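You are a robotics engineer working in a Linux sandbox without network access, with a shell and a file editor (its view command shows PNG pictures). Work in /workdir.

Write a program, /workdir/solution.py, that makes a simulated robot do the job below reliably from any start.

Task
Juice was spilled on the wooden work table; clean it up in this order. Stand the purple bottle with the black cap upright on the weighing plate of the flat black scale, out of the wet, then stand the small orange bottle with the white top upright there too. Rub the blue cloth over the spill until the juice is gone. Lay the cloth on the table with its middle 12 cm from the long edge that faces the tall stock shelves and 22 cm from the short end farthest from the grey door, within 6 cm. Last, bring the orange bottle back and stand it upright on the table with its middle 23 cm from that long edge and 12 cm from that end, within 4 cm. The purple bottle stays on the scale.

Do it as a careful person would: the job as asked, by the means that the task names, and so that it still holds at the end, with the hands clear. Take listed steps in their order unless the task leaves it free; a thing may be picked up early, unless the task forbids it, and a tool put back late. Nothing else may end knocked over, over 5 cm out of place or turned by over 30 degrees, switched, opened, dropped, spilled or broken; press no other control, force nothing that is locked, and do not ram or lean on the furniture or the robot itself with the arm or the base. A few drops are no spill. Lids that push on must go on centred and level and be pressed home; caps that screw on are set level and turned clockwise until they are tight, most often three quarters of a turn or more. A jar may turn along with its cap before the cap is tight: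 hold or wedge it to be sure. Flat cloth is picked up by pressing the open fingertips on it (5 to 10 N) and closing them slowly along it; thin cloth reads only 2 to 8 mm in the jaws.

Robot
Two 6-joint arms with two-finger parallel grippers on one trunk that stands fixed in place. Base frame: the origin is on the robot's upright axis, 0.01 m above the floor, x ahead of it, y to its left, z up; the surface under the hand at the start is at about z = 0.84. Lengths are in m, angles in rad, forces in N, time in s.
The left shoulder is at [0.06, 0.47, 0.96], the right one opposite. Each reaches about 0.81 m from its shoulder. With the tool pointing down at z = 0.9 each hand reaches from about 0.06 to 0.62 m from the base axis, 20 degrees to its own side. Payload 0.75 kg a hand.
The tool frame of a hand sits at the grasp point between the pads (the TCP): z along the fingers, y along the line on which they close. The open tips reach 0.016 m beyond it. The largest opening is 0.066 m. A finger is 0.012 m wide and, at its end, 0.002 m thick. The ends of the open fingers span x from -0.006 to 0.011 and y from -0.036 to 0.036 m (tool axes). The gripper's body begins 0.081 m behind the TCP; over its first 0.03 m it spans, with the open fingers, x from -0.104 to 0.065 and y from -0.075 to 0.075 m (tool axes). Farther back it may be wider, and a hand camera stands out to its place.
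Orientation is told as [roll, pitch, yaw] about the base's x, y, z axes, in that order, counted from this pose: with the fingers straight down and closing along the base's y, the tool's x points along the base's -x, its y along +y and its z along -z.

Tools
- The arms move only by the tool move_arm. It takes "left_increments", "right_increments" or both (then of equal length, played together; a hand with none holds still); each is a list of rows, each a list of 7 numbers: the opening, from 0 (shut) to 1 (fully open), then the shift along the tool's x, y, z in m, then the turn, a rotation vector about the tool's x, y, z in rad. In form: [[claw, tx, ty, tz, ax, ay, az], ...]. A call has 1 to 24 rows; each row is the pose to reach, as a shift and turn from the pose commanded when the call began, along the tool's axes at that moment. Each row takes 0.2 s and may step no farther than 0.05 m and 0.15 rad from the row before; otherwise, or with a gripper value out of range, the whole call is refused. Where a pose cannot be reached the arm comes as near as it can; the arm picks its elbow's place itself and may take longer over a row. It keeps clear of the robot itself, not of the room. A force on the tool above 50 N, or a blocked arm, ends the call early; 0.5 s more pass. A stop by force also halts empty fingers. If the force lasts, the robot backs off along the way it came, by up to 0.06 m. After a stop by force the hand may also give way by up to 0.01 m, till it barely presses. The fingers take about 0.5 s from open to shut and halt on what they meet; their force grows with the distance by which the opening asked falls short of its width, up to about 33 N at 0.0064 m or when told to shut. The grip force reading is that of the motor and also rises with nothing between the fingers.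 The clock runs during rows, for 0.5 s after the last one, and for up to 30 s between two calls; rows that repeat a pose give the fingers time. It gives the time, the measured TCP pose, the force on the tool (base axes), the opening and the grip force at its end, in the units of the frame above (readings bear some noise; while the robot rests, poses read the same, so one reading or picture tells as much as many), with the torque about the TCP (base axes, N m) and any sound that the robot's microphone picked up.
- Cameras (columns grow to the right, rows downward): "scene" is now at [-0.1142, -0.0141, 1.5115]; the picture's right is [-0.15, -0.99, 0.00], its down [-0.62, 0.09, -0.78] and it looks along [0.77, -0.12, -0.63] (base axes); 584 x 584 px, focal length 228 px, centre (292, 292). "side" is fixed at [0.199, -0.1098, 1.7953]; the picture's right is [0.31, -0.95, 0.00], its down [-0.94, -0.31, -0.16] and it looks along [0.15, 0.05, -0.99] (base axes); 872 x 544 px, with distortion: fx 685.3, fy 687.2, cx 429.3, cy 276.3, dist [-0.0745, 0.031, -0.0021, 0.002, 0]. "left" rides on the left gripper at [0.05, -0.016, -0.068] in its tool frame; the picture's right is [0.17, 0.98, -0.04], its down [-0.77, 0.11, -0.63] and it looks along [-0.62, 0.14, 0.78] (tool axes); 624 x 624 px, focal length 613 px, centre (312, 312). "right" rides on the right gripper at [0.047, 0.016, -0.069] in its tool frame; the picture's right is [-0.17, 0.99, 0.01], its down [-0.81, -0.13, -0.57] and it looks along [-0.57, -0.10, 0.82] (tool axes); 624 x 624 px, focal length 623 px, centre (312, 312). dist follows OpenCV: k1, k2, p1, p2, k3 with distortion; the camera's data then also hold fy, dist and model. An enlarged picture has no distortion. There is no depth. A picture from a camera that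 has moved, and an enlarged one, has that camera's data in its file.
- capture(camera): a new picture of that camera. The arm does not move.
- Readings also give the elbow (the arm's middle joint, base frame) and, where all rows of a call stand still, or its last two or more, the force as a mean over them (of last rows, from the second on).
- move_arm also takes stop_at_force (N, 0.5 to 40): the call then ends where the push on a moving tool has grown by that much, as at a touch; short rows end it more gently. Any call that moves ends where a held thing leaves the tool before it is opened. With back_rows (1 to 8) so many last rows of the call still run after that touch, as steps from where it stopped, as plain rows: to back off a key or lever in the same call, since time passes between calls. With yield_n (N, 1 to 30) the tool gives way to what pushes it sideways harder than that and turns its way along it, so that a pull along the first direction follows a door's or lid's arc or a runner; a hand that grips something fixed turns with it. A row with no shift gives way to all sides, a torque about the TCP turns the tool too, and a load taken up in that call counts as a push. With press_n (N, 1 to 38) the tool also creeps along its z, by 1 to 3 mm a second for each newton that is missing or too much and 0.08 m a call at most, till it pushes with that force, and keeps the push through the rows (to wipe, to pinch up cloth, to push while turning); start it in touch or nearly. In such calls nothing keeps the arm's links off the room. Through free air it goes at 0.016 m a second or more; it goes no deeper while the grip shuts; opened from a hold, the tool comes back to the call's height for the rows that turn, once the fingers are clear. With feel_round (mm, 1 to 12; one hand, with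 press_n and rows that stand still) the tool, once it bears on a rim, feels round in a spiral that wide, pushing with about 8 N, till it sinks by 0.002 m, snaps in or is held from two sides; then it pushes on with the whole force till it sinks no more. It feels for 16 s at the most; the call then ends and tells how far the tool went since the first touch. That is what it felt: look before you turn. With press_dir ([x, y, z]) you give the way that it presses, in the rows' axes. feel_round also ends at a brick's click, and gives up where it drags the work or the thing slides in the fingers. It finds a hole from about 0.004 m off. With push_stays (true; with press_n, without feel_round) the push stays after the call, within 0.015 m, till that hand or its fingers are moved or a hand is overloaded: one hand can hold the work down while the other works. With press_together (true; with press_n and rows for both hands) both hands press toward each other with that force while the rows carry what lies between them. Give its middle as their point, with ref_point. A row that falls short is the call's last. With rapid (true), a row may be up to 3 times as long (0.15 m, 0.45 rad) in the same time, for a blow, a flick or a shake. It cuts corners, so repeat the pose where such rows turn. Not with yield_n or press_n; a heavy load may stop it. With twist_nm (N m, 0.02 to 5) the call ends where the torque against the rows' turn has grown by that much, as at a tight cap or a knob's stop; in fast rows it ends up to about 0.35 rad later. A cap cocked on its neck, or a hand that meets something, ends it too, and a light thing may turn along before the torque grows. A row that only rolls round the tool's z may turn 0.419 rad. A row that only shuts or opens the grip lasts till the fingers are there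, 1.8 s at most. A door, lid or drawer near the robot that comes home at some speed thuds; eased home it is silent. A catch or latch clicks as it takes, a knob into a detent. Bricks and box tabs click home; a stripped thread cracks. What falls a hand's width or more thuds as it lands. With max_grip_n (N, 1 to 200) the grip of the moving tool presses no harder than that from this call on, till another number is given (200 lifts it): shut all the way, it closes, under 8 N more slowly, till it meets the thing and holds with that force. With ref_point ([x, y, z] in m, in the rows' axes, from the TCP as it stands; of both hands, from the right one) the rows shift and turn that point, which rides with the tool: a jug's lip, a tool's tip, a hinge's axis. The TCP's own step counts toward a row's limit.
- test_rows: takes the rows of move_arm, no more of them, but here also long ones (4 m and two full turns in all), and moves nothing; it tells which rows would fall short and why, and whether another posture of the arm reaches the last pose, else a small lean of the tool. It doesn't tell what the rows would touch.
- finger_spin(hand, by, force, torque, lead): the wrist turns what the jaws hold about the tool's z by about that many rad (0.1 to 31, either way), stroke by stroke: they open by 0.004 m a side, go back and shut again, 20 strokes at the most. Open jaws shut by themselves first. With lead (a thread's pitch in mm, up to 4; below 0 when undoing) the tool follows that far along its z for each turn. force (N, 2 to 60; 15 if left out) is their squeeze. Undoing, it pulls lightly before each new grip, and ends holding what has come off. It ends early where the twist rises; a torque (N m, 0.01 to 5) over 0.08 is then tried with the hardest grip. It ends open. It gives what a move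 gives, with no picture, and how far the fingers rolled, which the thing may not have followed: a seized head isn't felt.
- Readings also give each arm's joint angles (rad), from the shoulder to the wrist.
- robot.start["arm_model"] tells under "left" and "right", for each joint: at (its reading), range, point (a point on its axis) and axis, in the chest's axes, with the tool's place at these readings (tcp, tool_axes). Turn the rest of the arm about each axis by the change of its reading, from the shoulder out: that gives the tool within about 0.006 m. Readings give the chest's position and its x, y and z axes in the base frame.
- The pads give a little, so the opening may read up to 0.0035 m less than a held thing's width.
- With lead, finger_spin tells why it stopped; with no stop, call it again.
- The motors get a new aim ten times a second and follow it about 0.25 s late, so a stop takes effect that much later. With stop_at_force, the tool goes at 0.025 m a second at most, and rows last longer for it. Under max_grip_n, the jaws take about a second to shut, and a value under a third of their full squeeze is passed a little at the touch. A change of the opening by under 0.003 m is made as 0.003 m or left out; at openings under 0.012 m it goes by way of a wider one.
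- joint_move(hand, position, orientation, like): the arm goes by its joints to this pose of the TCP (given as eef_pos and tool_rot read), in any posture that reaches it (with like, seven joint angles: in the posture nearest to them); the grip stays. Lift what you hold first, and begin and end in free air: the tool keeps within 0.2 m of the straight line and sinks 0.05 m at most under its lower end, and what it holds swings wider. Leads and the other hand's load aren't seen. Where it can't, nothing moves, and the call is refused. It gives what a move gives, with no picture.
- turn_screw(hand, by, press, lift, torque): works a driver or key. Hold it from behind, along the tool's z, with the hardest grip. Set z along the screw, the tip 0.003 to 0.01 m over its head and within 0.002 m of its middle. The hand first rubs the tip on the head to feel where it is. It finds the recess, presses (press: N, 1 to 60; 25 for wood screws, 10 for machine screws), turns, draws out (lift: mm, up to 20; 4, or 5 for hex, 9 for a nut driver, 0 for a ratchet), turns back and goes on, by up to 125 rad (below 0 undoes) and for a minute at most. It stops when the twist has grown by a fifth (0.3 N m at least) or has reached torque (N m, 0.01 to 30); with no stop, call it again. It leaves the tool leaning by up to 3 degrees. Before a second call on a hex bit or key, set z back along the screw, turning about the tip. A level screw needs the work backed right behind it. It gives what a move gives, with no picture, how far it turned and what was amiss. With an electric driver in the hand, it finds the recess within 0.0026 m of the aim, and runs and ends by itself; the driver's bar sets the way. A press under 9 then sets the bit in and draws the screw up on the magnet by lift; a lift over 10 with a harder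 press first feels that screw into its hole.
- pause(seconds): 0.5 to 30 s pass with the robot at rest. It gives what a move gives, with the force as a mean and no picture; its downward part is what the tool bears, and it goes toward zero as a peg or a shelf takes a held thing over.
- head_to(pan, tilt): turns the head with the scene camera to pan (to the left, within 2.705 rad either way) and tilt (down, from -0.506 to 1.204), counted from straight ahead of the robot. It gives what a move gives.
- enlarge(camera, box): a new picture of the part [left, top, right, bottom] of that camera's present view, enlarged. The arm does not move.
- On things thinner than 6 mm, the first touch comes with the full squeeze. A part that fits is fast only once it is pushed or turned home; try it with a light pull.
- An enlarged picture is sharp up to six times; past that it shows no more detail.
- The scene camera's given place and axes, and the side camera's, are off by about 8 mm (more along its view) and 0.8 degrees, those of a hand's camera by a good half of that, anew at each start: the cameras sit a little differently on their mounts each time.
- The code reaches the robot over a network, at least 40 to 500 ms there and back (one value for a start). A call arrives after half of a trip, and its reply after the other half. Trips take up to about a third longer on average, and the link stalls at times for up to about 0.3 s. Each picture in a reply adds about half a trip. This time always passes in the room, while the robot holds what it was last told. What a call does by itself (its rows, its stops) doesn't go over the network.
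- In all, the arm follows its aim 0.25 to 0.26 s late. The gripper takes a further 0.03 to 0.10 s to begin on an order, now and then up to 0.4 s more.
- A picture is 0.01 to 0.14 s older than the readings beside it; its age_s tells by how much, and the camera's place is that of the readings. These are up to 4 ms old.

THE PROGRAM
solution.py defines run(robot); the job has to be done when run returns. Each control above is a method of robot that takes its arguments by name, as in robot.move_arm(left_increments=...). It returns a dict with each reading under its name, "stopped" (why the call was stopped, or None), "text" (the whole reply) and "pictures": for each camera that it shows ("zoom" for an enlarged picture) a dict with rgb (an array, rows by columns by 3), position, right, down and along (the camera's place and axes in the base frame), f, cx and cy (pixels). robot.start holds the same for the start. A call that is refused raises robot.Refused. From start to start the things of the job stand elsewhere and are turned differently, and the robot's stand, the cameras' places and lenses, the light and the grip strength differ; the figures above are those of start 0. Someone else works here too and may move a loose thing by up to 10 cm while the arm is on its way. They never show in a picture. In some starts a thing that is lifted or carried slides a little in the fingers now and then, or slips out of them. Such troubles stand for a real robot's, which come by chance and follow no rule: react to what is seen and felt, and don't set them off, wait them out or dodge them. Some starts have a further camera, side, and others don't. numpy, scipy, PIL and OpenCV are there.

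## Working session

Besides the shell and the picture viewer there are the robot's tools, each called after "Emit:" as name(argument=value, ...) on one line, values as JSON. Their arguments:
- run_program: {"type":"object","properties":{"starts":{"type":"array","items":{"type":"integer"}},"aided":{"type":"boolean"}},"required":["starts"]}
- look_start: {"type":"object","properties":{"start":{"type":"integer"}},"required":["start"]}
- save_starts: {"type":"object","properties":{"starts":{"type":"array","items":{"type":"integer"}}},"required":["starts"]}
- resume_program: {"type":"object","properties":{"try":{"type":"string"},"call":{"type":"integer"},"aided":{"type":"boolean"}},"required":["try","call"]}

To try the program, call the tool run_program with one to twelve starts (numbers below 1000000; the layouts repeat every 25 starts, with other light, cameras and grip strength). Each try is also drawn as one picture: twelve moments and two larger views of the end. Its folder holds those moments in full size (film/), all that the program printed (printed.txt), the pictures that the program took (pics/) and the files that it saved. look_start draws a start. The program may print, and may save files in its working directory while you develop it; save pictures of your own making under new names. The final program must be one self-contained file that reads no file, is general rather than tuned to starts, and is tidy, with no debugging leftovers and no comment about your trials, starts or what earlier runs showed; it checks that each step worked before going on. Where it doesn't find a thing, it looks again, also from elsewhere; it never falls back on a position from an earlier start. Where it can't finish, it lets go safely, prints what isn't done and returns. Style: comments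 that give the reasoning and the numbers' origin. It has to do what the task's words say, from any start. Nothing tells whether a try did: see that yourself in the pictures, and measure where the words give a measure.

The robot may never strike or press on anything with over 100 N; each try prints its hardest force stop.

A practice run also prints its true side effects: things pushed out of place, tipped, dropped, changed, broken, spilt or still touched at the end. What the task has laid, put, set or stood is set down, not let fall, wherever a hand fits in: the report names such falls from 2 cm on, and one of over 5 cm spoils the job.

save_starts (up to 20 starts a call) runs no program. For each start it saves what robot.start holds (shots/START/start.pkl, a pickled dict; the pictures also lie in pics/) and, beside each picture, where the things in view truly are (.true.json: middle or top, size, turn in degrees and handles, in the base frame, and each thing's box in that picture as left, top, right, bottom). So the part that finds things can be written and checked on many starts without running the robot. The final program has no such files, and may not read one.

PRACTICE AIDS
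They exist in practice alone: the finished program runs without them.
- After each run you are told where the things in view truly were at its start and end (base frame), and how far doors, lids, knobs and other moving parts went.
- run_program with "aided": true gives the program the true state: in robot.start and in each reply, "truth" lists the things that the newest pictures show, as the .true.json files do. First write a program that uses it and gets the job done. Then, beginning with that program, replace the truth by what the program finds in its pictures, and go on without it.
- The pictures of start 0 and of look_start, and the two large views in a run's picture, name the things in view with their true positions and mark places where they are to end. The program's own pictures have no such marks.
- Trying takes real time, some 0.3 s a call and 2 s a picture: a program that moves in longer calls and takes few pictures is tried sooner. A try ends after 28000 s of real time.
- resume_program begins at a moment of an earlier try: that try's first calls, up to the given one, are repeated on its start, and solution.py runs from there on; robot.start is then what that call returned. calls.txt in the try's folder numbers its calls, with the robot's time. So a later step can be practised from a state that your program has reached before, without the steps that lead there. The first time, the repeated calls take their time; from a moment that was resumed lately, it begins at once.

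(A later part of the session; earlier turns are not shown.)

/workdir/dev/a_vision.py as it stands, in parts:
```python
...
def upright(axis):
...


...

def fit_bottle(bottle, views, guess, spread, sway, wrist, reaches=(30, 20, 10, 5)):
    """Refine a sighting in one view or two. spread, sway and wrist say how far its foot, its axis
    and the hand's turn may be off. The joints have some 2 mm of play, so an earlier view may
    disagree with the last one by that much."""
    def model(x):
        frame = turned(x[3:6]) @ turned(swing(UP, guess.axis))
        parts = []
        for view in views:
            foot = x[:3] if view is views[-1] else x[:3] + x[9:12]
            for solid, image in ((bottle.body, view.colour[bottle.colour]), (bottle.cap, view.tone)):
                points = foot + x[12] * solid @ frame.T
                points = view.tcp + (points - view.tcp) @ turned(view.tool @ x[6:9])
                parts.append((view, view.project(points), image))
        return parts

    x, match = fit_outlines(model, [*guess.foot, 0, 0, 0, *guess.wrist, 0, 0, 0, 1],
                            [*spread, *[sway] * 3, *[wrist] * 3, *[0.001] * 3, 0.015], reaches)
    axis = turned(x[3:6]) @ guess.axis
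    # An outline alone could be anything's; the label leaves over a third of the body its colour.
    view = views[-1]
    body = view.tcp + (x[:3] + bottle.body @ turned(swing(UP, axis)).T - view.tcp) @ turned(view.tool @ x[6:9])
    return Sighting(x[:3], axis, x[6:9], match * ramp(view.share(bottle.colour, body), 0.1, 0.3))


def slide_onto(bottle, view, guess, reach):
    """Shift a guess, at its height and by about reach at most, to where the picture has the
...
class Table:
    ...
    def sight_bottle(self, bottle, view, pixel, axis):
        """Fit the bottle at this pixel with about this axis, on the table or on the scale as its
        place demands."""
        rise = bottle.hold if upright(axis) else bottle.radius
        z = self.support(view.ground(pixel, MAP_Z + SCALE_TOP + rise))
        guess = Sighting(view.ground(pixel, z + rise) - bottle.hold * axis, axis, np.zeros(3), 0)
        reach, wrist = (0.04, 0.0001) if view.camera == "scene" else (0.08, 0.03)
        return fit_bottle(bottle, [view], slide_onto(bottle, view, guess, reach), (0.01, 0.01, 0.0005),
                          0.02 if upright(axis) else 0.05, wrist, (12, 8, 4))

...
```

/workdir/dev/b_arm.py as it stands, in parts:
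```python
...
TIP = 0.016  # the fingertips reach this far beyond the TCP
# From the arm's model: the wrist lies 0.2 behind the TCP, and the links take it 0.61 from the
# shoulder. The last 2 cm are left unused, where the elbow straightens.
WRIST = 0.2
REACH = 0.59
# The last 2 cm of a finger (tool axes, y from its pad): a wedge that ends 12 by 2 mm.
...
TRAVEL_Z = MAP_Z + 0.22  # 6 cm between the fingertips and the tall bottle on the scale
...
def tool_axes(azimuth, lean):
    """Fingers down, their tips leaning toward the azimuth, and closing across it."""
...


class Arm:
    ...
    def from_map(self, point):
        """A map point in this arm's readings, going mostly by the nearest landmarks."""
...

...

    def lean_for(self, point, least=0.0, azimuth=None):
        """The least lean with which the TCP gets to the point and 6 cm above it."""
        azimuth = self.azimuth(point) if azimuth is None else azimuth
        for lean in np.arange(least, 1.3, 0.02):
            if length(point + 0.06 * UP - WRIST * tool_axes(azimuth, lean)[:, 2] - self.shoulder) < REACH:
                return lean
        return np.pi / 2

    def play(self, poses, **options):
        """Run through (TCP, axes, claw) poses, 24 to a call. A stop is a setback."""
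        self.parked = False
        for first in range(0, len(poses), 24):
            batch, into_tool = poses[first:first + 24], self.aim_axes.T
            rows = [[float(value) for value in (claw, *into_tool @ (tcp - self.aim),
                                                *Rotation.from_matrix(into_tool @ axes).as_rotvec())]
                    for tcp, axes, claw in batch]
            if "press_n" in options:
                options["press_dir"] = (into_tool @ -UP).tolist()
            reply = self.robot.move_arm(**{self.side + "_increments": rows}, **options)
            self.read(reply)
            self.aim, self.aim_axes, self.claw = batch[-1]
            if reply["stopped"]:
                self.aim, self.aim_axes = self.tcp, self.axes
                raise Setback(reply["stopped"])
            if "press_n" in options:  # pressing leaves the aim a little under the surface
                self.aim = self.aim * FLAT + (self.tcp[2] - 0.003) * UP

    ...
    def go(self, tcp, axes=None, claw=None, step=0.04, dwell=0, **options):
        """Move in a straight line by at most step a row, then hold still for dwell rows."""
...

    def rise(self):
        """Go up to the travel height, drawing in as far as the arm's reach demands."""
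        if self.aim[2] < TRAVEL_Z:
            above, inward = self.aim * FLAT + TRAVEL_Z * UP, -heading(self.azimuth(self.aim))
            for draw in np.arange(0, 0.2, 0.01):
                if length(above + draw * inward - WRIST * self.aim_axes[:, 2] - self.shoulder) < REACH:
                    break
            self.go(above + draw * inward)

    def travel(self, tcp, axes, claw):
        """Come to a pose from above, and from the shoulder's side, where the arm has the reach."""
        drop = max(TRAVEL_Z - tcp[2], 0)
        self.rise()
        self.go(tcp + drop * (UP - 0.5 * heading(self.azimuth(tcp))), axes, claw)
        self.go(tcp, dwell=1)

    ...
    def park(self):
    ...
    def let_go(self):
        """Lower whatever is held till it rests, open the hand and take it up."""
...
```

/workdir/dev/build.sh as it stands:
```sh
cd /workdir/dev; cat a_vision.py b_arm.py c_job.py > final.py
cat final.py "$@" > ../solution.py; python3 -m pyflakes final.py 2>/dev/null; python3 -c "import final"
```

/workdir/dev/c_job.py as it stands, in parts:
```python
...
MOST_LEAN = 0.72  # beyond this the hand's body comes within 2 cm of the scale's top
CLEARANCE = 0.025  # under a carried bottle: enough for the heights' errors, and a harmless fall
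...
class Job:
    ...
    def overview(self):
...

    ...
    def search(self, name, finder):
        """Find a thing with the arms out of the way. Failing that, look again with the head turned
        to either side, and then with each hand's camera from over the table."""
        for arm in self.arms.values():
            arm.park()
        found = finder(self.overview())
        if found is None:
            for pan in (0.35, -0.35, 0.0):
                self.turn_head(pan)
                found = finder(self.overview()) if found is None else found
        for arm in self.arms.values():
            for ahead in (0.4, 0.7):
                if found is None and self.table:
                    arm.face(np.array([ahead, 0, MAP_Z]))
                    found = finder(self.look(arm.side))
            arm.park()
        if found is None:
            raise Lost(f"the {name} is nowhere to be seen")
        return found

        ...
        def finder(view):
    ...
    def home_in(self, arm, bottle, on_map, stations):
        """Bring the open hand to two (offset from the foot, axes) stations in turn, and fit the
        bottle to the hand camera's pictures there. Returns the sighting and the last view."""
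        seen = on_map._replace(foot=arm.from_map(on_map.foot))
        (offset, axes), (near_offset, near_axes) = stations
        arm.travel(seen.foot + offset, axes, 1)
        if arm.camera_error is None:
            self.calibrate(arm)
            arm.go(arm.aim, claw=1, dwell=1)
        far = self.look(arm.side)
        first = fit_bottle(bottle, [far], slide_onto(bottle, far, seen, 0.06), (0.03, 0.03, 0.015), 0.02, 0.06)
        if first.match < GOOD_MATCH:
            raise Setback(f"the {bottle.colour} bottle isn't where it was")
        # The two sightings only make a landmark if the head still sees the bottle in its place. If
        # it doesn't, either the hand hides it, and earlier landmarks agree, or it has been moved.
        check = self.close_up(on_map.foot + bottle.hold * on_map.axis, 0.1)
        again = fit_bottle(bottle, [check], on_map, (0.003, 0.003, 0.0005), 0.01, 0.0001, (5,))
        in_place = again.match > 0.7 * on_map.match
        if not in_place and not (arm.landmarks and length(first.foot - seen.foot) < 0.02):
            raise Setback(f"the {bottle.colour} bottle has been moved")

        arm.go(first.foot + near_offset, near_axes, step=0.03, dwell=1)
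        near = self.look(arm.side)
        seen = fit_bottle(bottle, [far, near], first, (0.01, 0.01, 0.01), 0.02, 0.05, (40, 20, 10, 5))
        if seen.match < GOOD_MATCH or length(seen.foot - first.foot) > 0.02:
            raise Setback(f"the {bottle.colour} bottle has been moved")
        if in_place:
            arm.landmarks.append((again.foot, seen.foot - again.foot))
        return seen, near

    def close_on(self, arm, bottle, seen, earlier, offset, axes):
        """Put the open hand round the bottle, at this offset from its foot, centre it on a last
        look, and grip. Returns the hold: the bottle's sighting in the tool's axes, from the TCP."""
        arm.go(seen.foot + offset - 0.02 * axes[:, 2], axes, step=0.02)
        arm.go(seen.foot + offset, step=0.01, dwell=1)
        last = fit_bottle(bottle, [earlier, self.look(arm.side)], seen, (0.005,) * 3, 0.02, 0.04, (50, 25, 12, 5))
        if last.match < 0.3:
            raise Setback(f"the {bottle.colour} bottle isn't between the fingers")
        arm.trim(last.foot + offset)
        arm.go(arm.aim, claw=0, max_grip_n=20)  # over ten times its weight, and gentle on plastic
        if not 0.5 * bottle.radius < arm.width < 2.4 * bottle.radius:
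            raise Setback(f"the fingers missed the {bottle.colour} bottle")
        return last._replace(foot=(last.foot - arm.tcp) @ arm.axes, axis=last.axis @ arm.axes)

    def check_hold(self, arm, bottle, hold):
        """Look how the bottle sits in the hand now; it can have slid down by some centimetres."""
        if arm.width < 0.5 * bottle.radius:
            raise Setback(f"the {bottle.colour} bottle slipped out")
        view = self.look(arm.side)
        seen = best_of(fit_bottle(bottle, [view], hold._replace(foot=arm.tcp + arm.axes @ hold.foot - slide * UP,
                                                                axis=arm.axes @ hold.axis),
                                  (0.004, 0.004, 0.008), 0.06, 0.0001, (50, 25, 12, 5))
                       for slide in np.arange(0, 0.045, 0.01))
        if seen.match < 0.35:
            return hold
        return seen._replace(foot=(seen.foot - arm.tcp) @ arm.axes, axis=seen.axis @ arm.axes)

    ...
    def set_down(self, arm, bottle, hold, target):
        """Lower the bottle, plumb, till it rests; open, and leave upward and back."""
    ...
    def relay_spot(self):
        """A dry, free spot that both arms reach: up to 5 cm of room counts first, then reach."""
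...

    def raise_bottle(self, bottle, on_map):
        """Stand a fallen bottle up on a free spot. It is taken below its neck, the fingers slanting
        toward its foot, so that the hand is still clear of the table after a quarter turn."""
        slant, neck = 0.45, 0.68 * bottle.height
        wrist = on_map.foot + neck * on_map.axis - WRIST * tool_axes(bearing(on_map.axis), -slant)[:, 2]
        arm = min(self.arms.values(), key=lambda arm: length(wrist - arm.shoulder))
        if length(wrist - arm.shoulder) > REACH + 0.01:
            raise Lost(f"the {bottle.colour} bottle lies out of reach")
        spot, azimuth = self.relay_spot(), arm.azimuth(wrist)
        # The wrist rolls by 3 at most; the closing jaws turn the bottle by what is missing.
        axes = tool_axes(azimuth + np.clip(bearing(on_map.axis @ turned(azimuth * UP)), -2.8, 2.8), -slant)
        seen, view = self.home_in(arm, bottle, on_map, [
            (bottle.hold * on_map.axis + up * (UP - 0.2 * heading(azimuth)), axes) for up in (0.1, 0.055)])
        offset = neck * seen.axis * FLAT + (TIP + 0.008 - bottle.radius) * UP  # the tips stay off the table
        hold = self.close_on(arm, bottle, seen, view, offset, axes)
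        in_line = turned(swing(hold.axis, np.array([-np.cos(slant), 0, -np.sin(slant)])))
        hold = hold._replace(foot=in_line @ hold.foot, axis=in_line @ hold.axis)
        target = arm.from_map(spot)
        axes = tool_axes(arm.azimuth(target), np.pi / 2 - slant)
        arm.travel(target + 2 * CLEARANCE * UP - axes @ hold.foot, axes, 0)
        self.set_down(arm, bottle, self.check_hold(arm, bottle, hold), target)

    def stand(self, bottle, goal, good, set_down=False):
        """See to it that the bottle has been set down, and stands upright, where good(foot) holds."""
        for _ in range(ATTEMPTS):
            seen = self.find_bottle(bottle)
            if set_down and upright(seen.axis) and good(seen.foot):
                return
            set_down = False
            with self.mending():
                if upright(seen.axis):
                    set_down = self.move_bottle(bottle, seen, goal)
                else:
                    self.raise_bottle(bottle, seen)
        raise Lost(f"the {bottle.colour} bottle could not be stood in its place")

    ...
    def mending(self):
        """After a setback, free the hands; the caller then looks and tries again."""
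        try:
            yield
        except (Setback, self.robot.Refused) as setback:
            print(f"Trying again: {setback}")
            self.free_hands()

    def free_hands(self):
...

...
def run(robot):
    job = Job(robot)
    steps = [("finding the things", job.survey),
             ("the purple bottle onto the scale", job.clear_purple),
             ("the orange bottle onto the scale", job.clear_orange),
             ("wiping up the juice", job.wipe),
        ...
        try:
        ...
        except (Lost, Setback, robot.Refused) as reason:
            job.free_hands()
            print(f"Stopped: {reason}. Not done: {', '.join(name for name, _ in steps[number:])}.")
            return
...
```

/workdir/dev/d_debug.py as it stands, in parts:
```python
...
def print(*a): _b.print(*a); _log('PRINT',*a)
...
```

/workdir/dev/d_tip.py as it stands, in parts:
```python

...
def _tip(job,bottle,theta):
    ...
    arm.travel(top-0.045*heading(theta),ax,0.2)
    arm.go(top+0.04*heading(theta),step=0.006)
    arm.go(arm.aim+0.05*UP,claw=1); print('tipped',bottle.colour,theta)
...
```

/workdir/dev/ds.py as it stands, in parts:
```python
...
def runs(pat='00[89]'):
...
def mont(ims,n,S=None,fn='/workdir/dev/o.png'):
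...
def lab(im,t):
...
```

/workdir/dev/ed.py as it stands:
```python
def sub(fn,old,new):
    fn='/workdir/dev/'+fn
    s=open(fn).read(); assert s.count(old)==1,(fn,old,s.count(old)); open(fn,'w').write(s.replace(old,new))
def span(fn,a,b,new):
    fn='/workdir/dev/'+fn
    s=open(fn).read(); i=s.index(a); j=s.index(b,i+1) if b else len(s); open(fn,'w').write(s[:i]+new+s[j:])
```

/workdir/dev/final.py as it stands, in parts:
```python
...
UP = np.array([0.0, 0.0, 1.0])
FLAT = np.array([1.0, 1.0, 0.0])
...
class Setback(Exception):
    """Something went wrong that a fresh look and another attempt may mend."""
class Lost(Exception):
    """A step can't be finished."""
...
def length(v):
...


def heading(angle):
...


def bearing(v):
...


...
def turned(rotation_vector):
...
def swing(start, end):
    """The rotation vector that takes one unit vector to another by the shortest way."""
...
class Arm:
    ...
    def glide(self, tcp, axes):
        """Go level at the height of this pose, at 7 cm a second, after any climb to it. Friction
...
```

```bash
cd /workdir/dev; python3 - <<'E'
from ed import *
sub('b_arm.py','''            if reply["stopped"]:
                self.aim, self.aim_axes = self.tcp, self.axes
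                raise Setback(reply["stopped"])''','''            if reply["stopped"] or "out of reach" in reply["text"]:
                self.aim, self.aim_axes = self.tcp, self.axes
                raise Setback(reply["stopped"] or "the arm fell short of a pose")''')
sub('b_arm.py','''"""Run through (TCP, axes, claw) poses, 24 to a call. A stop is a setback."""''','''"""Run through (TCP, axes, claw) poses, 24 to a call. A call that ends early is a setback."""''')
sub('b_arm.py','''            batch, into_tool = poses[first:first + 24], self.aim_axes.T
''','''            batch = [(self.drawn_in(tcp, axes), axes, claw) for tcp, axes, claw in poses[first:first + 24]]
            into_tool = self.aim_axes.T
''')
span('b_arm.py',"    def lean_for(","    def play(",'''    def wrist(self, tcp, axes):
        """Where the wrist is at this pose, from the shoulder."""
        return tcp - WRIST * axes[:, 2] - self.shoulder

    def lean_for(self, point, least=0.0, azimuth=None):
        """The least lean with which the TCP gets to the point and 6 cm above it, with 1 cm to spare."""
        azimuth = self.azimuth(point) if azimuth is None else azimuth
        for lean in np.arange(least, 1.3, 0.02):
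            if length(self.wrist(point + 0.06 * UP, tool_axes(azimuth, lean))) < REACH - 0.01:
                return lean
        return np.pi / 2

    def drawn_in(self, tcp, axes):
        """The point, drawn level toward the shoulder as far as the arm's length demands."""
        wrist = self.wrist(tcp, axes)
        return tcp - max(length(wrist * FLAT) - np.sqrt(REACH ** 2 - wrist[2] ** 2), 0) * heading(bearing(wrist))

''')
sub('b_arm.py','''# shoulder. The last 2 cm are left unused, where the elbow straightens.
WRIST = 0.2
REACH = 0.59''','''# shoulder. The last centimetre is left unused, where the elbow straightens.
WRIST = 0.2
REACH = 0.6''')
span('b_arm.py',"    def rise(","    def travel(",'''    def rise(self):
        if self.aim[2] < TRAVEL_Z - 0.01:
            self.go(self.aim * FLAT + TRAVEL_Z * UP)

''')
span('c_job.py',"    def raise_bottle(","    def stand(",'''    def raise_bottle(self, bottle, on_map):
        """Stand a fallen bottle up on a free spot. It is taken below its neck, the fingers leaning
        toward its foot by 0.3 to 0.45, so that the hand clears the table after the quarter turn. If
        no arm reaches it like that, it is first laid on that spot, across the arm's direction."""
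        neck = 0.68 * bottle.height

        def lean(arm):
            return arm.lean_for(arm.from_map(on_map.foot + neck * on_map.axis), -0.45, bearing(on_map.axis))

        arm = min(self.arms.values(), key=lambda arm: (lean(arm), length(on_map.foot - arm.shoulder)))
        slant, spot, azimuth = lean(arm), self.relay_spot(), arm.azimuth(on_map.foot)
        if slant > MOST_LEAN:
            raise Lost(f"the {bottle.colour} bottle lies out of reach")
        # The wrist rolls by 3 at most; the closing jaws turn the bottle by what is missing.
        axes = tool_axes(azimuth + np.clip(bearing(on_map.axis @ turned(azimuth * UP)), -2.8, 2.8), slant)
        seen, view = self.home_in(arm, bottle, on_map, [
            (bottle.hold * on_map.axis - back * tool_axes(bearing(on_map.axis), slant + 0.5)[:, 2], axes)
            for back in (0.12, 0.07)])  # about along the camera's view
        offset = neck * seen.axis * FLAT + (TIP + 0.008 - bottle.radius) * UP  # the tips stay off the table
        hold = self.close_on(arm, bottle, seen, view, offset, axes)
        in_line = turned(swing(hold.axis, np.array([-np.cos(slant), 0, np.sin(slant)])))
        hold = hold._replace(foot=in_line @ hold.foot, axis=in_line @ hold.axis)
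        target = arm.from_map(spot)
        azimuth, forward = arm.azimuth(target), np.sign(arm.shoulder[1])
        if slant > -0.3:
            arm.travel(target + (bottle.radius + CLEARANCE) * UP, tool_axes(azimuth + 2 * forward, slant), 0)
            arm.let_go()
        else:  # turned 0.5 aside, as the wrist would be straight, and so lose an axis, in line with the arm
            axes = tool_axes(azimuth + 0.5 * forward, slant + np.pi / 2)
            arm.travel(target + 2 * CLEARANCE * UP - axes @ hold.foot, axes, 0)
            self.set_down(arm, bottle, self.check_hold(arm, bottle, hold), target)

''')
sub('c_job.py','''        for arm in self.arms.values():
            arm.park()
        found = finder(self.overview())''','''        self.free_hands()
        found = finder(self.overview())''')
sub('c_job.py','''                    arm.park()
                    break
''','''                    arm.park()
                    break
            else:
                raise Lost(f"the {arm.side} arm is stuck")
''')
sub('c_job.py','''            job.free_hands()
            print(''','''            with suppress(Lost):
                job.free_hands()
            print(''')
sub('d_tip.py',"step=0.006)","step=0.012)")
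E
sh build.sh d_debug.py d_tip.py
```

```text
(no output)
```

Emit:
run_program(starts=[0,3,8], aided=true)

```text
start 0: the program ran to its end; ended at 270 s after 220 calls; force stops 0; side effects: none; picture: runs/014_start0/film.png
truly, at the start (base frame, m): talc bottle middle [0.333, -0.033, 0.898], turned 146.0 degrees; table scale pan top [0.441, -0.231, 0.858], turned -176.0 degrees; guest shampoo bottle middle [0.49, 0.207, 0.877], turned -144.0 degrees; blue cleaning cloth middle [0.574, 0.022, 0.841], its own corners [[0.646, 0.103, 0.841], [0.499, 0.093, 0.841], [0.505, -0.054, 0.841], [0.652, -0.044, 0.841]], 100% lying open; work table top [1.224, 0.285, 0.84], turned -174.0 degrees; talc cap middle [0.333, -0.033, 0.95], turned 146.0 degrees; table scale tare button middle [0.379, -0.131, 0.859], slid to -0.0 (shut 0.0, open 0.002); guest shampoo flip top middle [0.489, 0.208, 0.919], turned to -0.0 degrees (shut 0.0, open 150.0); table scale middle [0.44, -0.213, 0.849], turned -176.0 degrees
truly, at the end (base frame, m): talc bottle middle [0.477, -0.255, 0.916], turned 9.0 degrees; table scale pan top [0.441, -0.231, 0.858], turned -176.0 degrees; guest shampoo bottle middle [0.403, -0.215, 0.895], turned -82.0 degrees; blue cleaning cloth middle [0.574, 0.022, 0.841], its own corners [[0.646, 0.103, 0.841], [0.499, 0.093, 0.842], [0.505, -0.054, 0.841], [0.652, -0.044, 0.841]], 100% lying open; work table top [1.224, 0.285, 0.84], turned -174.0 degrees; talc cap middle [0.477, -0.255, 0.968], turned 9.0 degrees; guest shampoo flip top middle [0.401, -0.215, 0.937], turned to -0.0 degrees (shut 0.0, open 150.0); table scale middle [0.44, -0.213, 0.849], turned -176.0 degrees; table scale tare button middle [0.379, -0.131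, 0.859], slid to -0.0 (shut 0.0, open 0.002)
truly, parts that move: table scale tare button slides from 0 (shut) to 2 (open) mm: -0 at the start, -0 to -0 on the way, -0 at the end; guest shampoo flip top turns from 0 (shut) to 150 (open) degrees: -0 at the start, -0 to -0 on the way, -0 at the end; plasters drawer slides from 0 (shut) to 272 (open) mm: 0 at the start, 0 to 0 on the way, 0 at the end; water softener tap turns from 0 (shut) to 90 (open) degrees: 0 at the start, 0 to 0 on the way, 0 at the end
tipped purple 1.2674008456701762
tipped orange 1.4861398568963073
ok

start 3: the program ran to its end; ended at 327 s after 269 calls; force stops 0; side effects: table shampoo tipped; table shampoo was dropped, not set down; guest shampoo bottle was let fall 10 cm into its place; picture: runs/014_start3/film.png
truly, at the start (base frame, m): talc bottle middle [0.306, 0.005, 0.914], turned -107.0 degrees; table scale pan top [0.404, -0.22, 0.874], turned 178.0 degrees; guest shampoo bottle middle [0.36, 0.28, 0.893], turned 155.0 degrees; blue cleaning cloth middle [0.546, 0.03, 0.857], its own corners [[0.623, 0.105, 0.857], [0.476, 0.106, 0.857], [0.471, -0.041, 0.857], [0.619, -0.042, 0.857]], 100% lying open; work table top [1.214, 0.244, 0.856], turned -179.0 degrees; talc cap middle [0.306, 0.005, 0.966], turned -107.0 degrees; table scale tare button middle [0.353, -0.114, 0.875], slid to -0.0 (shut 0.0, open 0.002); guest shampoo flip top middle [0.36, 0.282, 0.935], turned to -0.0 degrees (shut 0.0, open 150.0); table scale middle [0.404, -0.202, 0.865], turned 178.0 degrees
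truly, at the end (base frame, m): talc bottle middle [0.423, -0.251, 0.932], turned -84.0 degrees; table scale pan top [0.404, -0.22, 0.874], turned 178.0 degrees; guest shampoo bottle middle [0.346, -0.031, 0.871], turned 163.0 degrees; blue cleaning cloth middle [0.546, 0.03, 0.857], its own corners [[0.623, 0.105, 0.857], [0.476, 0.106, 0.857], [0.471, -0.041, 0.857], [0.619, -0.042, 0.857]], 100% lying open; work table top [1.214, 0.244, 0.856], turned -179.0 degrees; talc cap middle [0.423, -0.251, 0.984], turned -84.0 degrees; table scale middle [0.404, -0.202, 0.865], turned 178.0 degrees; table scale tare button middle [0.353, -0.114, 0.875], slid to -0.0 (shut 0.0, open 0.002); guest shampoo flip top middle [0.358, -0.071, 0.866], turned to 0.0 degrees (shut 0.0, open 150.0)
truly, parts that move: table scale tare button slides from 0 (shut) to 2 (open) mm: -0 at the start, -0 to -0 on the way, -0 at the end; guest shampoo flip top turns from 0 (shut) to 150 (open) degrees: -0 at the start, -0 to -0 on the way, 0 at the end; water softener tap turns from 0 (shut) to 90 (open) degrees: 0 at the start, 0 to 0 on the way, 0 at the end; plasters drawer slides from 0 (shut) to 272 (open) mm: 0 at the start, 0 to 0 on the way, 0 at the end
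tipped purple 0.1933925895069593
tipped orange 1.741451647552939
Trying again: stopped in row 6 (left hand): the held thing left the tool; the commanded pose is now the measured one
Trying again: the orange bottle has been moved
Trying again: the orange bottle isn't between the fingers
Trying again: the orange bottle has been moved
Trying again: the orange bottle has been moved
Trying again: the orange bottle isn't between the fingers
Trying again: the orange bottle isn't between the fingers
Trying again: the orange bottle isn't between the fingers
Traceback (most recent call last):
  File "solution.py", line 1217, in run
    try: _run(_Spy(robot))
         ~~~~^^^^^^^^^^^^^
  File "solution.py", line 1239, in _run
    job.clear_orange()
    ~~~~~~~~~~~~~~~~^^
  File "solution.py", line 1125, in clear_orange
    self.stand(ORANGE, lambda: self.table.on_plate(-0.036, 0.02), self.weighed)
    ~~~~~~~~~~^^^^^^^^^^^^^^^^^^^^^^^^^^^^^^^^^^^^^^^^^^^^^^^^^^^^^^^^^^^^^^^^^
  File "solution.py", line 941, in stand
    raise Lost(f"the {bottle.colour} bottle could not be stood in its place")
<run_path>.Lost: the orange bottle could not be stood in its place

start 8: the program ran to its end; ended at 237 s after 207 calls; force stops 0; side effects: none; picture: runs/014_start8/film.png
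truly, at the start (base frame, m): talc bottle middle [0.298, 0.043, 0.903], turned 2.0 degrees; table scale pan top [0.38, -0.247, 0.863], turned 180.0 degrees; guest shampoo bottle middle [0.385, 0.248, 0.881], turned 65.0 degrees; blue cleaning cloth middle [0.541, -0.024, 0.845], its own corners [[0.621, 0.047, 0.845], [0.474, 0.055, 0.845], [0.462, -0.092, 0.845], [0.61, -0.1, 0.845]], 100% lying open; work table top [1.218, 0.156, 0.845], turned 178.0 degrees; talc cap middle [0.298, 0.043, 0.955], turned 2.0 degrees; table scale tare button middle [0.325, -0.143, 0.864], slid to -0.0 (shut 0.0, open 0.002); guest shampoo flip top middle [0.386, 0.248, 0.923], turned to -0.0 degrees (shut 0.0, open 150.0); table scale middle [0.38, -0.229, 0.854], turned 180.0 degrees
truly, at the end (base frame, m): talc bottle middle [0.403, -0.272, 0.921], turned -44.0 degrees; table scale pan top [0.38, -0.247, 0.863], turned 180.0 degrees; guest shampoo bottle middle [0.338, -0.227, 0.899], turned -23.0 degrees; blue cleaning cloth middle [0.541, -0.025, 0.845], its own corners [[0.621, 0.047, 0.845], [0.474, 0.055, 0.845], [0.462, -0.092, 0.845], [0.61, -0.1, 0.845]], 100% lying open; work table top [1.218, 0.156, 0.845], turned 178.0 degrees; talc cap middle [0.403, -0.272, 0.973], turned -44.0 degrees; guest shampoo flip top middle [0.338, -0.228, 0.941], turned to -0.0 degrees (shut 0.0, open 150.0); table scale middle [0.38, -0.229, 0.854], turned 180.0 degrees; table scale tare button middle [0.325, -0.143, 0.864], slid to -0.0 (shut 0.0, open 0.002)
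truly, parts that move: table scale tare button slides from 0 (shut) to 2 (open) mm: -0 at the start, -0 to -0 on the way, -0 at the end; guest shampoo flip top turns from 0 (shut) to 150 (open) degrees: -0 at the start, -0 to -0 on the way, -0 at the end; water softener tap turns from 0 (shut) to 90 (open) degrees: 0 at the start, 0 to 0 on the way, 0 at the end; plasters drawer slides from 0 (shut) to 272 (open) mm: 0 at the start, 0 to 0 on the way, 0 at the end
tipped purple 1.018668477727835
tipped orange 0.37537449692113634
ok
```

```bash
cd /workdir; sed -n '/tipped orange/,$p' runs/014_start3/out.txt | grep -vE '\.pic|park|travel<home' | sed -e 's/ P\[.*O\[/ O[/; s/ C\[.*//; s/<raise_bottle<stand//' | cut -c1-130 | head -48; python3 - <<'E'
import sys; sys.path.insert(0,'dev')
import ds
for n,L in ds.runs('014'):
    if n.endswith('3'):
        E=[(i,e) for i,e in enumerate(L) if e['cam']!='scene' and 'raise' in e['tag'] and 'calib' not in e['tag'] and e['t']>170]
        ds.mont([ds.lab(e['pic']['rgb'].copy(),f"{i} {e['t']} {e['tag']}") for i,e in E[:8]],4,330)
E
```

```text
 184.1 PRINT tipped orange 1.741451647552939
 185.4 .mv r rise<let_go<free_hands 3 [0.336 0.033 1.061] w 0.0659  O[0.320 0.068 0.844]/97
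 189.3 postures upright 0.25 lying 0.66
 189.3 find_bottle orange foot[0.315 0.032 0.866] axis[0.39 0.92 0.02] wrist[ 0.  0. -0.] m=0.66 meas[0.343 0.034] plate[0.253 0.1
 189.3 relay_spot [ 0.358 -0.018  0.85 ] [0.393 0.077]
 195.6 fit_bottle left foot[0.311 0.034 0.864] axis[0.4  0.92 0.03] wrist[ 0.02  0.06 -0.05] m=0.65
 195.6 fit_bottle scene foot[0.316 0.031 0.866] axis[0.39 0.92 0.02] wrist[ 0.  0. -0.] m=0.62
 197.5 .mv l home_in 4 [0.321 0.059 0.934] w 0.0661  O[0.320 0.068 0.844]/97
 197.5 fit_bottle left foot[0.297 0.031 0.853] axis[0.39 0.92 0.06] wrist[-0.04  0.13 -0.1 ] m=0.60
 199.2 .mv l close_on 4 [0.323 0.091 0.879] w 0.0661  O[0.320 0.068 0.844]/97
 200.5 .mv l close_on 3 [0.321 0.087 0.863] w 0.0653  O[0.320 0.068 0.844]/97
 200.5 fit_bottle left foot[0.297 0.032 0.859] axis[ 0.39  0.92 -0.02] wrist[-0.04  0.1  -0.13] m=0.63
 201.6 .mv l trim<close_on<raise_bottle 1 [0.321 0.086 0.863] w 0.0655  O[0.320 0.068 0.844]/97
 204.1 .mv l close_on 1 [0.317 0.082 0.863] w 0.0239  O[0.320 0.067 0.844]/97
 206.7 .mv l rise<travel<raise_bottle 6 [0.319 0.081 1.049] w 0.0  O[0.346 -0.031 0.848]/97
 206.7 PRINT Trying again: stopped in row 6 (left hand): the held thing left the tool; the commanded pose is now the measured one
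 208.6 .mv l work_fingers<let_go<free_hands 5 [0.319 0.082 1.049] w 0.0659  O[0.346 -0.031 0.848]/97
 209.4 .mv l rise<let_go<free_hands 1 [0.319 0.082 1.067] w 0.0659  O[0.346 -0.031 0.848]/97
 213.3 postures upright 0.24 lying 0.71
 213.3 find_bottle orange foot[0.348 0.006 0.866] axis[ 0.17 -0.98  0.1 ] wrist[ 0.  0. -0.] m=0.71 meas[0.369 0.067] plate[0.229 
 213.3 relay_spot [0.426 0.    0.85 ] [0.376 0.145]
 220.2 fit_bottle right foot[ 0.324 -0.01   0.878] axis[ 0.18 -0.98  0.09] wrist[ 0.03 -0.08  0.15] m=0.68
 220.2 fit_bottle scene foot[0.348 0.006 0.866] axis[ 0.17 -0.98  0.1 ] wrist[ 0.  0. -0.] m=0.65
 222.0 .mv r home_in 3 [ 0.327 -0.038  0.926] w 0.0659  O[0.346 -0.031 0.848]/97
 222.0 fit_bottle right foot[ 0.327 -0.009  0.873] axis[ 0.18 -0.98  0.07] wrist[ 0.01 -0.08  0.14] m=0.28
 222.0 PRINT Trying again: the orange bottle has been moved
 223.5 .mv r rise<let_go<free_hands 3 [ 0.33  -0.035  1.04 ] w 0.0659  O[0.346 -0.031 0.848]/97
 227.8 postures upright 0.25 lying 0.70
 227.8 find_bottle orange foot[0.348 0.006 0.866] axis[ 0.17 -0.98  0.1 ] wrist[ 0.  0. -0.] m=0.70 meas[0.369 0.067] plate[0.228 
 227.8 relay_spot [0.426 0.    0.85 ] [0.376 0.145]
 234.6 fit_bottle right foot[ 0.328 -0.009  0.878] axis[ 0.18 -0.98  0.09] wrist[ 0.   -0.08  0.13] m=0.69
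 234.6 fit_bottle scene foot[0.348 0.006 0.866] axis[ 0.17 -0.98  0.09] wrist[-0.  0. -0.] m=0.61
 236.4 .mv r home_in 3 [ 0.331 -0.037  0.933] w 0.0659  O[0.346 -0.031 0.848]/97
 236.4 fit_bottle right foot[ 0.342 -0.004  0.871] axis[ 0.18 -0.98  0.07] wrist[-0.11 -0.05  0.07] m=0.62
 238.3 .mv r close_on 4 [ 0.353 -0.068  0.895] w 0.0659  O[0.346 -0.031 0.848]/97
 239.7 .mv r close_on 3 [ 0.353 -0.062  0.877] w 0.0659  O[0.346 -0.031 0.848]/97
 239.7 fit_bottle right foot[ 0.345 -0.001  0.873] axis[ 0.19 -0.98  0.06] wrist[-0.14 -0.02  0.03] m=0.12
 239.7 PRINT Trying again: the orange bottle isn't between the fingers
 241.6 .mv r rise<let_go<free_hands 5 [ 0.355 -0.06   1.045] w 0.0659  O[0.346 -0.031 0.848]/97
 245.8 postures upright 0.25 lying 0.72
 245.8 find_bottle orange foot[0.348 0.006 0.866] axis[ 0.17 -0.98  0.1 ] wrist[ 0.  0. -0.] m=0.72 meas[0.369 0.067] plate[0.228 
 245.8 relay_spot [0.424 0.    0.85 ] [0.376 0.143]
 252.6 fit_bottle right foot[ 0.325 -0.012  0.878] axis[ 0.18 -0.98  0.09] wrist[ 0.03 -0.1   0.15] m=0.68
 252.6 fit_bottle scene foot[0.348 0.006 0.866] axis[ 0.17 -0.98  0.1 ] wrist[ 0.  0. -0.] m=0.68
 254.3 .mv r home_in 3 [ 0.329 -0.04   0.93 ] w 0.0659  O[0.346 -0.031 0.848]/97
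 254.3 fit_bottle right foot[ 0.335 -0.008  0.874] axis[ 0.18 -0.98  0.06] wrist[-0.04 -0.08  0.11] m=0.43
 254.3 PRINT Trying again: the orange bottle has been moved
 256.0 .mv r rise<let_go<free_hands 3 [ 0.331 -0.037  1.045] w 0.0659  O[0.346 -0.031 0.848]/97
```

View /workdir/dev/o.png

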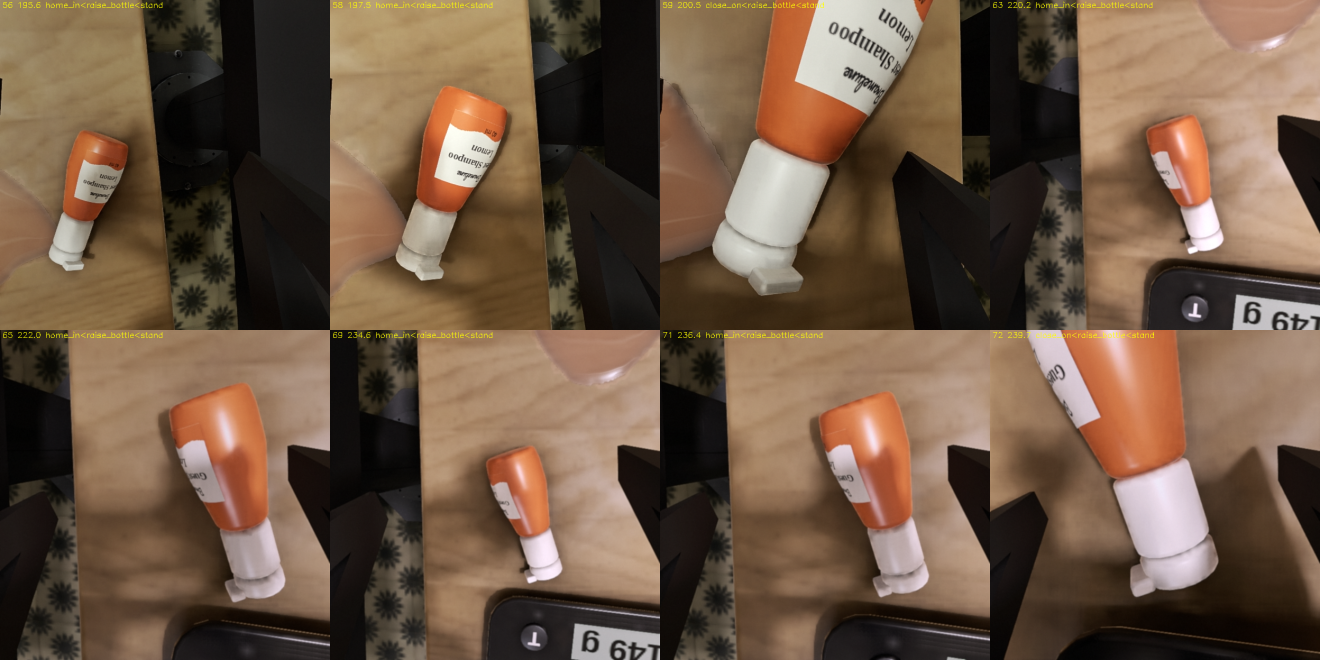

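```bash
cd /workdir/dev; python3 - <<'E'
from ed import *
span('c_job.py',"    def raise_bottle(","    def stand(",'''    def raise_bottle(self, bottle, on_map):
        """Stand a fallen bottle up on a free spot. It is taken below its neck, the fingers leaning
        toward its foot by 0.3 to 0.45, so that the hand clears the table after the quarter turn. If
        no arm reaches it like that, it is first laid on that spot, across the arm's direction."""
        neck = 0.68 * bottle.height

        def lean(arm):
            return arm.lean_for(arm.from_map(on_map.foot + neck * on_map.axis), -0.45, bearing(on_map.axis))

        arm = min(self.arms.values(), key=lambda arm: (lean(arm), length(on_map.foot - arm.shoulder)))
        slant, spot, azimuth = lean(arm), self.relay_spot(), arm.azimuth(on_map.foot)
        if slant > MOST_LEAN:
            raise Lost(f"the {bottle.colour} bottle lies out of reach")

        def along(axis):  # the wrist rolls by 3 at most; the closing jaws turn the bottle by the rest
            return tool_axes(azimuth + np.clip(bearing(axis @ turned(azimuth * UP)), -2.8, 2.8), slant)

        sight = tool_axes(bearing(on_map.axis), slant + 0.5)[:, 2]  # about where the camera looks
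        seen, view = self.home_in(arm, bottle, on_map, [(bottle.hold * on_map.axis - back * sight, along(on_map.axis))
                                                        for back in (0.12, 0.07)])
        offset = neck * seen.axis * FLAT + (TIP + 0.005 - bottle.radius) * UP  # the tips stay off the table
        hold = self.close_on(arm, bottle, seen, view, offset, along(seen.axis))
        in_line = turned(swing(hold.axis, hold.axis * [1, 0, 1]))
        hold = hold._replace(foot=in_line @ hold.foot, axis=in_line @ hold.axis)

        target = arm.from_map(spot)
        azimuth, forward = arm.azimuth(target), np.sign(arm.shoulder[1])
        above = target * FLAT + (arm.tcp[2] + CLEARANCE) * UP
        arm.glide(above, arm.aim_axes)
        if slant > -0.3:
            arm.glide(above, tool_axes(azimuth + 2 * forward, slant))
            arm.let_go()
        else:  # turned 0.5 aside: in line with the arm, the wrist would be straight and lose an axis
            arm.glide(above, tool_axes(azimuth + 0.5 * forward, slant))
            axes = tool_axes(azimuth + 0.5 * forward, slant + np.pi / 2)
            arm.go(target + 2 * CLEARANCE * UP - axes @ hold.foot, axes)
            self.set_down(arm, bottle, self.check_hold(arm, bottle, hold), target)

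''')
sub('a_vision.py','''def fit_bottle(bottle, views, guess, spread, sway, wrist, reaches=(30, 20, 10, 5)):
    """Refine a sighting in one view or two. spread, sway and wrist say how far its foot, its axis
    and the hand's turn may be off. The joints have some 2 mm of play, so an earlier view may
    disagree with the last one by that much."""
''','''def fit_bottle(bottle, views, guess, reaches, spread, wrist=0.0, held=False):
    """Refine a sighting in one view or two. spread and wrist say how far its foot and the hand's
    turn may be off. The joints have some 2 mm of play, so an earlier view may disagree with the
    last one by that much."""
    sway = 0.06 if held else 0.02 if upright(guess.axis) else 0.1

''')
sub('a_vision.py','''        reach, wrist = (0.04, 0.0001) if view.camera == "scene" else (0.08, 0.03)
        return fit_bottle(bottle, [view], slide_onto(bottle, view, guess, reach), (0.01, 0.01, 0.0005),
                          0.02 if upright(axis) else 0.05, wrist, (12, 8, 4))''','''        reach, wrist = (0.04, 0.0) if view.camera == "scene" else (0.08, 0.03)
        return fit_bottle(bottle, [view], slide_onto(bottle, view, guess, reach), (12, 8, 4),
                          spread=0.01 * FLAT, wrist=wrist)''')
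sub('c_job.py','''fit_bottle(bottle, [far], slide_onto(bottle, far, seen, 0.06), (0.03, 0.03, 0.015), 0.02, 0.06)''','''fit_bottle(bottle, [far], slide_onto(bottle, far, seen, 0.06), (30, 20, 10, 5),
                           spread=(0.03, 0.03, 0.015), wrist=0.06)''')
sub('c_job.py','''on_map, (0.003, 0.003, 0.0005), 0.01, 0.0001, (5,))''','''on_map, (5,), spread=0.003 * FLAT)''')
sub('c_job.py','''first, (0.01, 0.01, 0.01), 0.02, 0.05, (40, 20, 10, 5))''','''first, (40, 20, 10, 5), spread=[0.01] * 3, wrist=0.05)''')
sub('c_job.py','''seen, (0.005,) * 3, 0.02, 0.04, (50, 25, 12, 5))''','''seen, (50, 25, 12, 5),
                          spread=[0.005] * 3, wrist=0.04)''')
sub('c_job.py','''(0.004, 0.004, 0.008), 0.06, 0.0001, (50, 25, 12, 5))''','''(50, 25, 12, 5), spread=(0.004, 0.004, 0.008), held=True)''')
E
sh build.sh d_debug.py d_tip.py
```

```text
(no output)
```

Emit:
run_program(starts=[3,4,11], aided=true)

```text
start 3: the program ran to its end; ended at 438 s after 339 calls; force stops 0; side effects: none; picture: runs/015_start3/film.png
truly, at the start (base frame, m): talc bottle middle [0.306, 0.005, 0.914], turned -107.0 degrees; table scale pan top [0.404, -0.22, 0.874], turned 178.0 degrees; guest shampoo bottle middle [0.36, 0.28, 0.893], turned 155.0 degrees; blue cleaning cloth middle [0.546, 0.03, 0.857], its own corners [[0.623, 0.105, 0.857], [0.476, 0.106, 0.857], [0.471, -0.041, 0.857], [0.619, -0.042, 0.857]], 100% lying open; work table top [1.214, 0.244, 0.856], turned -179.0 degrees; talc cap middle [0.306, 0.005, 0.966], turned -107.0 degrees; table scale tare button middle [0.353, -0.114, 0.875], slid to -0.0 (shut 0.0, open 0.002); guest shampoo flip top middle [0.36, 0.282, 0.935], turned to -0.0 degrees (shut 0.0, open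 150.0); table scale middle [0.404, -0.202, 0.865], turned 178.0 degrees
truly, at the end (base frame, m): talc bottle middle [0.439, -0.246, 0.932], turned 93.0 degrees; table scale pan top [0.421, -0.222, 0.874], turned -175.0 degrees; guest shampoo bottle middle [0.372, -0.205, 0.911], turned -167.0 degrees; blue cleaning cloth middle [0.546, 0.03, 0.857], its own corners [[0.623, 0.105, 0.857], [0.476, 0.106, 0.857], [0.471, -0.041, 0.857], [0.619, -0.042, 0.857]], 100% lying open; work table top [1.214, 0.244, 0.856], turned -179.0 degrees; talc cap middle [0.439, -0.246, 0.984], turned 93.0 degrees; guest shampoo flip top middle [0.372, -0.204, 0.953], turned to -0.0 degrees (shut 0.0, open 150.0); table scale middle [0.419, -0.204, 0.865], turned -175.0 degrees; table scale tare button middle [0.358, -0.123, 0.875], slid to -0.0 (shut 0.0, open 0.002)
truly, parts that move: table scale tare button slides from 0 (shut) to 2 (open) mm: -0 at the start, -0 to -0 on the way, -0 at the end; guest shampoo flip top turns from 0 (shut) to 150 (open) degrees: -0 at the start, -0 to -0 on the way, -0 at the end; water softener tap turns from 0 (shut) to 90 (open) degrees: 0 at the start, 0 to 0 on the way, 0 at the end; plasters drawer slides from 0 (shut) to 272 (open) mm: 0 at the start, 0 to 0 on the way, 0 at the end
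tipped purple 0.1933925895069593
tipped orange 1.741451647552939
ok

start 4: the program ran to its end; ended at 398 s after 274 calls; force stops 0; side effects: talc tipped; picture: runs/015_start4/film.png
truly, at the start (base frame, m): talc bottle middle [0.281, 0.047, 0.905], turned -82.0 degrees; table scale pan top [0.389, -0.267, 0.865], turned -179.0 degrees; guest shampoo bottle middle [0.337, 0.287, 0.884], turned 142.0 degrees; blue cleaning cloth middle [0.54, -0.028, 0.848], its own corners [[0.616, 0.048, 0.848], [0.469, 0.048, 0.848], [0.465, -0.099, 0.848], [0.613, -0.099, 0.848]], 100% lying open; work table top [1.207, 0.188, 0.847], turned -178.0 degrees; talc cap middle [0.281, 0.047, 0.957], turned -82.0 degrees; guest shampoo flip top middle [0.337, 0.288, 0.925], turned to -0.0 degrees (shut 0.0, open 150.0); table scale tare button middle [0.332, -0.164, 0.866], slid to -0.0 (shut 0.0, open 0.002); table scale middle [0.388, -0.249, 0.856], turned -179.0 degrees; plasters drawer middle [0.577, 0.165, 0.721], slid to 0.0 (shut 0.0, open 0.272)
truly, at the end (base frame, m): talc bottle middle [0.573, -0.276, 0.87], turned -81.0 degrees; table scale pan top [0.418, -0.28, 0.865], turned -162.0 degrees; guest shampoo bottle middle [0.383, -0.274, 0.902], turned 131.0 degrees; blue cleaning cloth middle [0.54, -0.028, 0.848], its own corners [[0.616, 0.048, 0.848], [0.469, 0.048, 0.848], [0.465, -0.099, 0.848], [0.613, -0.099, 0.848]], 100% lying open; work table top [1.207, 0.188, 0.847], turned -178.0 degrees; guest shampoo flip top middle [0.384, -0.273, 0.943], turned to -0.0 degrees (shut 0.0, open 150.0); table scale middle [0.413, -0.263, 0.856], turned -162.0 degrees; table scale tare button middle [0.334, -0.198, 0.866], slid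 to -0.0 (shut 0.0, open 0.002); talc cap middle [0.624, -0.268, 0.87], turned -81.0 degrees
truly, parts that move: guest shampoo flip top turns from 0 (shut) to 150 (open) degrees: -0 at the start, -0 to -0 on the way, -0 at the end; table scale tare button slides from 0 (shut) to 2 (open) mm: -0 at the start, -0 to -0 on the way, -0 at the end; plasters drawer slides from 0 (shut) to 272 (open) mm: 0 at the start, 0 to 0 on the way, 0 at the end; water softener tap turns from 0 (shut) to 90 (open) degrees: 0 at the start, 0 to 0 on the way, 0 at the end
tipped purple 0.32454181660216685
tipped orange -0.8845628475279689
ok

start 11: the program ran to its end; ended at 352 s after 213 calls; force stops 0; side effects: none; picture: runs/015_start11/film.png
truly, at the start (base frame, m): talc bottle middle [0.284, 0.021, 0.904], turned 17.0 degrees; table scale pan top [0.403, -0.228, 0.864], turned -175.0 degrees; guest shampoo bottle middle [0.338, 0.225, 0.883], turned -22.0 degrees; blue cleaning cloth middle [0.536, 0.003, 0.847], its own corners [[0.609, 0.081, 0.847], [0.462, 0.075, 0.847], [0.464, -0.072, 0.847], [0.612, -0.066, 0.847]], 100% lying open; work table top [1.193, 0.248, 0.846], turned -176.0 degrees; guest shampoo flip top middle [0.337, 0.224, 0.924], turned to -0.0 degrees (shut 0.0, open 150.0); talc cap middle [0.284, 0.021, 0.956], turned 17.0 degrees; table scale tare button middle [0.34, -0.129, 0.865], slid to -0.0 (shut 0.0, open 0.002); table scale middle [0.402, -0.21, 0.855], turned -175.0 degrees
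truly, at the end (base frame, m): talc bottle middle [0.422, -0.251, 0.922], turned -28.0 degrees; table scale pan top [0.403, -0.228, 0.864], turned -175.0 degrees; guest shampoo bottle middle [0.354, -0.209, 0.901], turned -92.0 degrees; blue cleaning cloth middle [0.536, 0.003, 0.847], its own corners [[0.609, 0.081, 0.847], [0.462, 0.075, 0.847], [0.464, -0.071, 0.847], [0.612, -0.066, 0.847]], 100% lying open; work table top [1.193, 0.248, 0.846], turned -176.0 degrees; talc cap middle [0.422, -0.251, 0.974], turned -28.0 degrees; guest shampoo flip top middle [0.353, -0.209, 0.942], turned to -0.0 degrees (shut 0.0, open 150.0); table scale middle [0.402, -0.21, 0.855], turned -175.0 degrees; table scale tare button middle [0.34, -0.129, 0.865], slid to -0.0 (shut 0.0, open 0.002)
truly, parts that move: guest shampoo flip top turns from 0 (shut) to 150 (open) degrees: -0 at the start, -0 to -0 on the way, -0 at the end; table scale tare button slides from 0 (shut) to 2 (open) mm: -0 at the start, -0 to -0 on the way, -0 at the end; plasters drawer slides from 0 (shut) to 272 (open) mm: 0 at the start, 0 to 0 on the way, 0 at the end; water softener tap turns from 0 (shut) to 90 (open) degrees: 0 at the start, 0 to 0 on the way, 0 at the end
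tipped purple 0.15486197191632123
tipped orange 0.2698921870747293
ok
```

```bash
cd /workdir; for s in 3 4; do sed -n '/tipped orange/,$p' runs/015_start$s/out.txt | grep -E '\.mv|relay' | awk '{ match($0,/P\[[^]]*\]/); p=substr($0,RSTART,RLENGTH); if (p!=last && p!="" ) {print prev; print $0}; if(p!="") last=p; prev=$0 }' | uniq | sed -e 's/ C\[.*//' | cut -c1-150 | head -9; echo; done
```

```text
 354.4 .mv r rise<let_go<free_hands 3 [0.336 0.033 1.062] w 0.0659  P[0.439 -0.246 0.874]/0 O[0.327 0.062 0.845]/97


 286.5 .mv r rise<let_go<free_hands 3 [ 0.407 -0.075  1.056] w 0.066  P[0.417 -0.291 0.865]/0 O[0.478 -0.124 0.838]/97
 301.6 .mv r close_on<raise_bottle<stand 4 [ 0.495 -0.142  0.884] w 0.066  P[0.417 -0.291 0.865]/0 O[0.478 -0.124 0.838]/97
 303.2 .mv r close_on<raise_bottle<stand 4 [ 0.499 -0.143  0.879] w 0.0655  P[0.458 -0.290 0.860]/17 O[0.478 -0.125 0.838]/97
 304.8 .mv r trim<close_on<raise_bottle 1 [ 0.5   -0.143  0.878] w 0.0653  P[0.573 -0.276 0.840]/90 O[0.478 -0.125 0.838]/97
```

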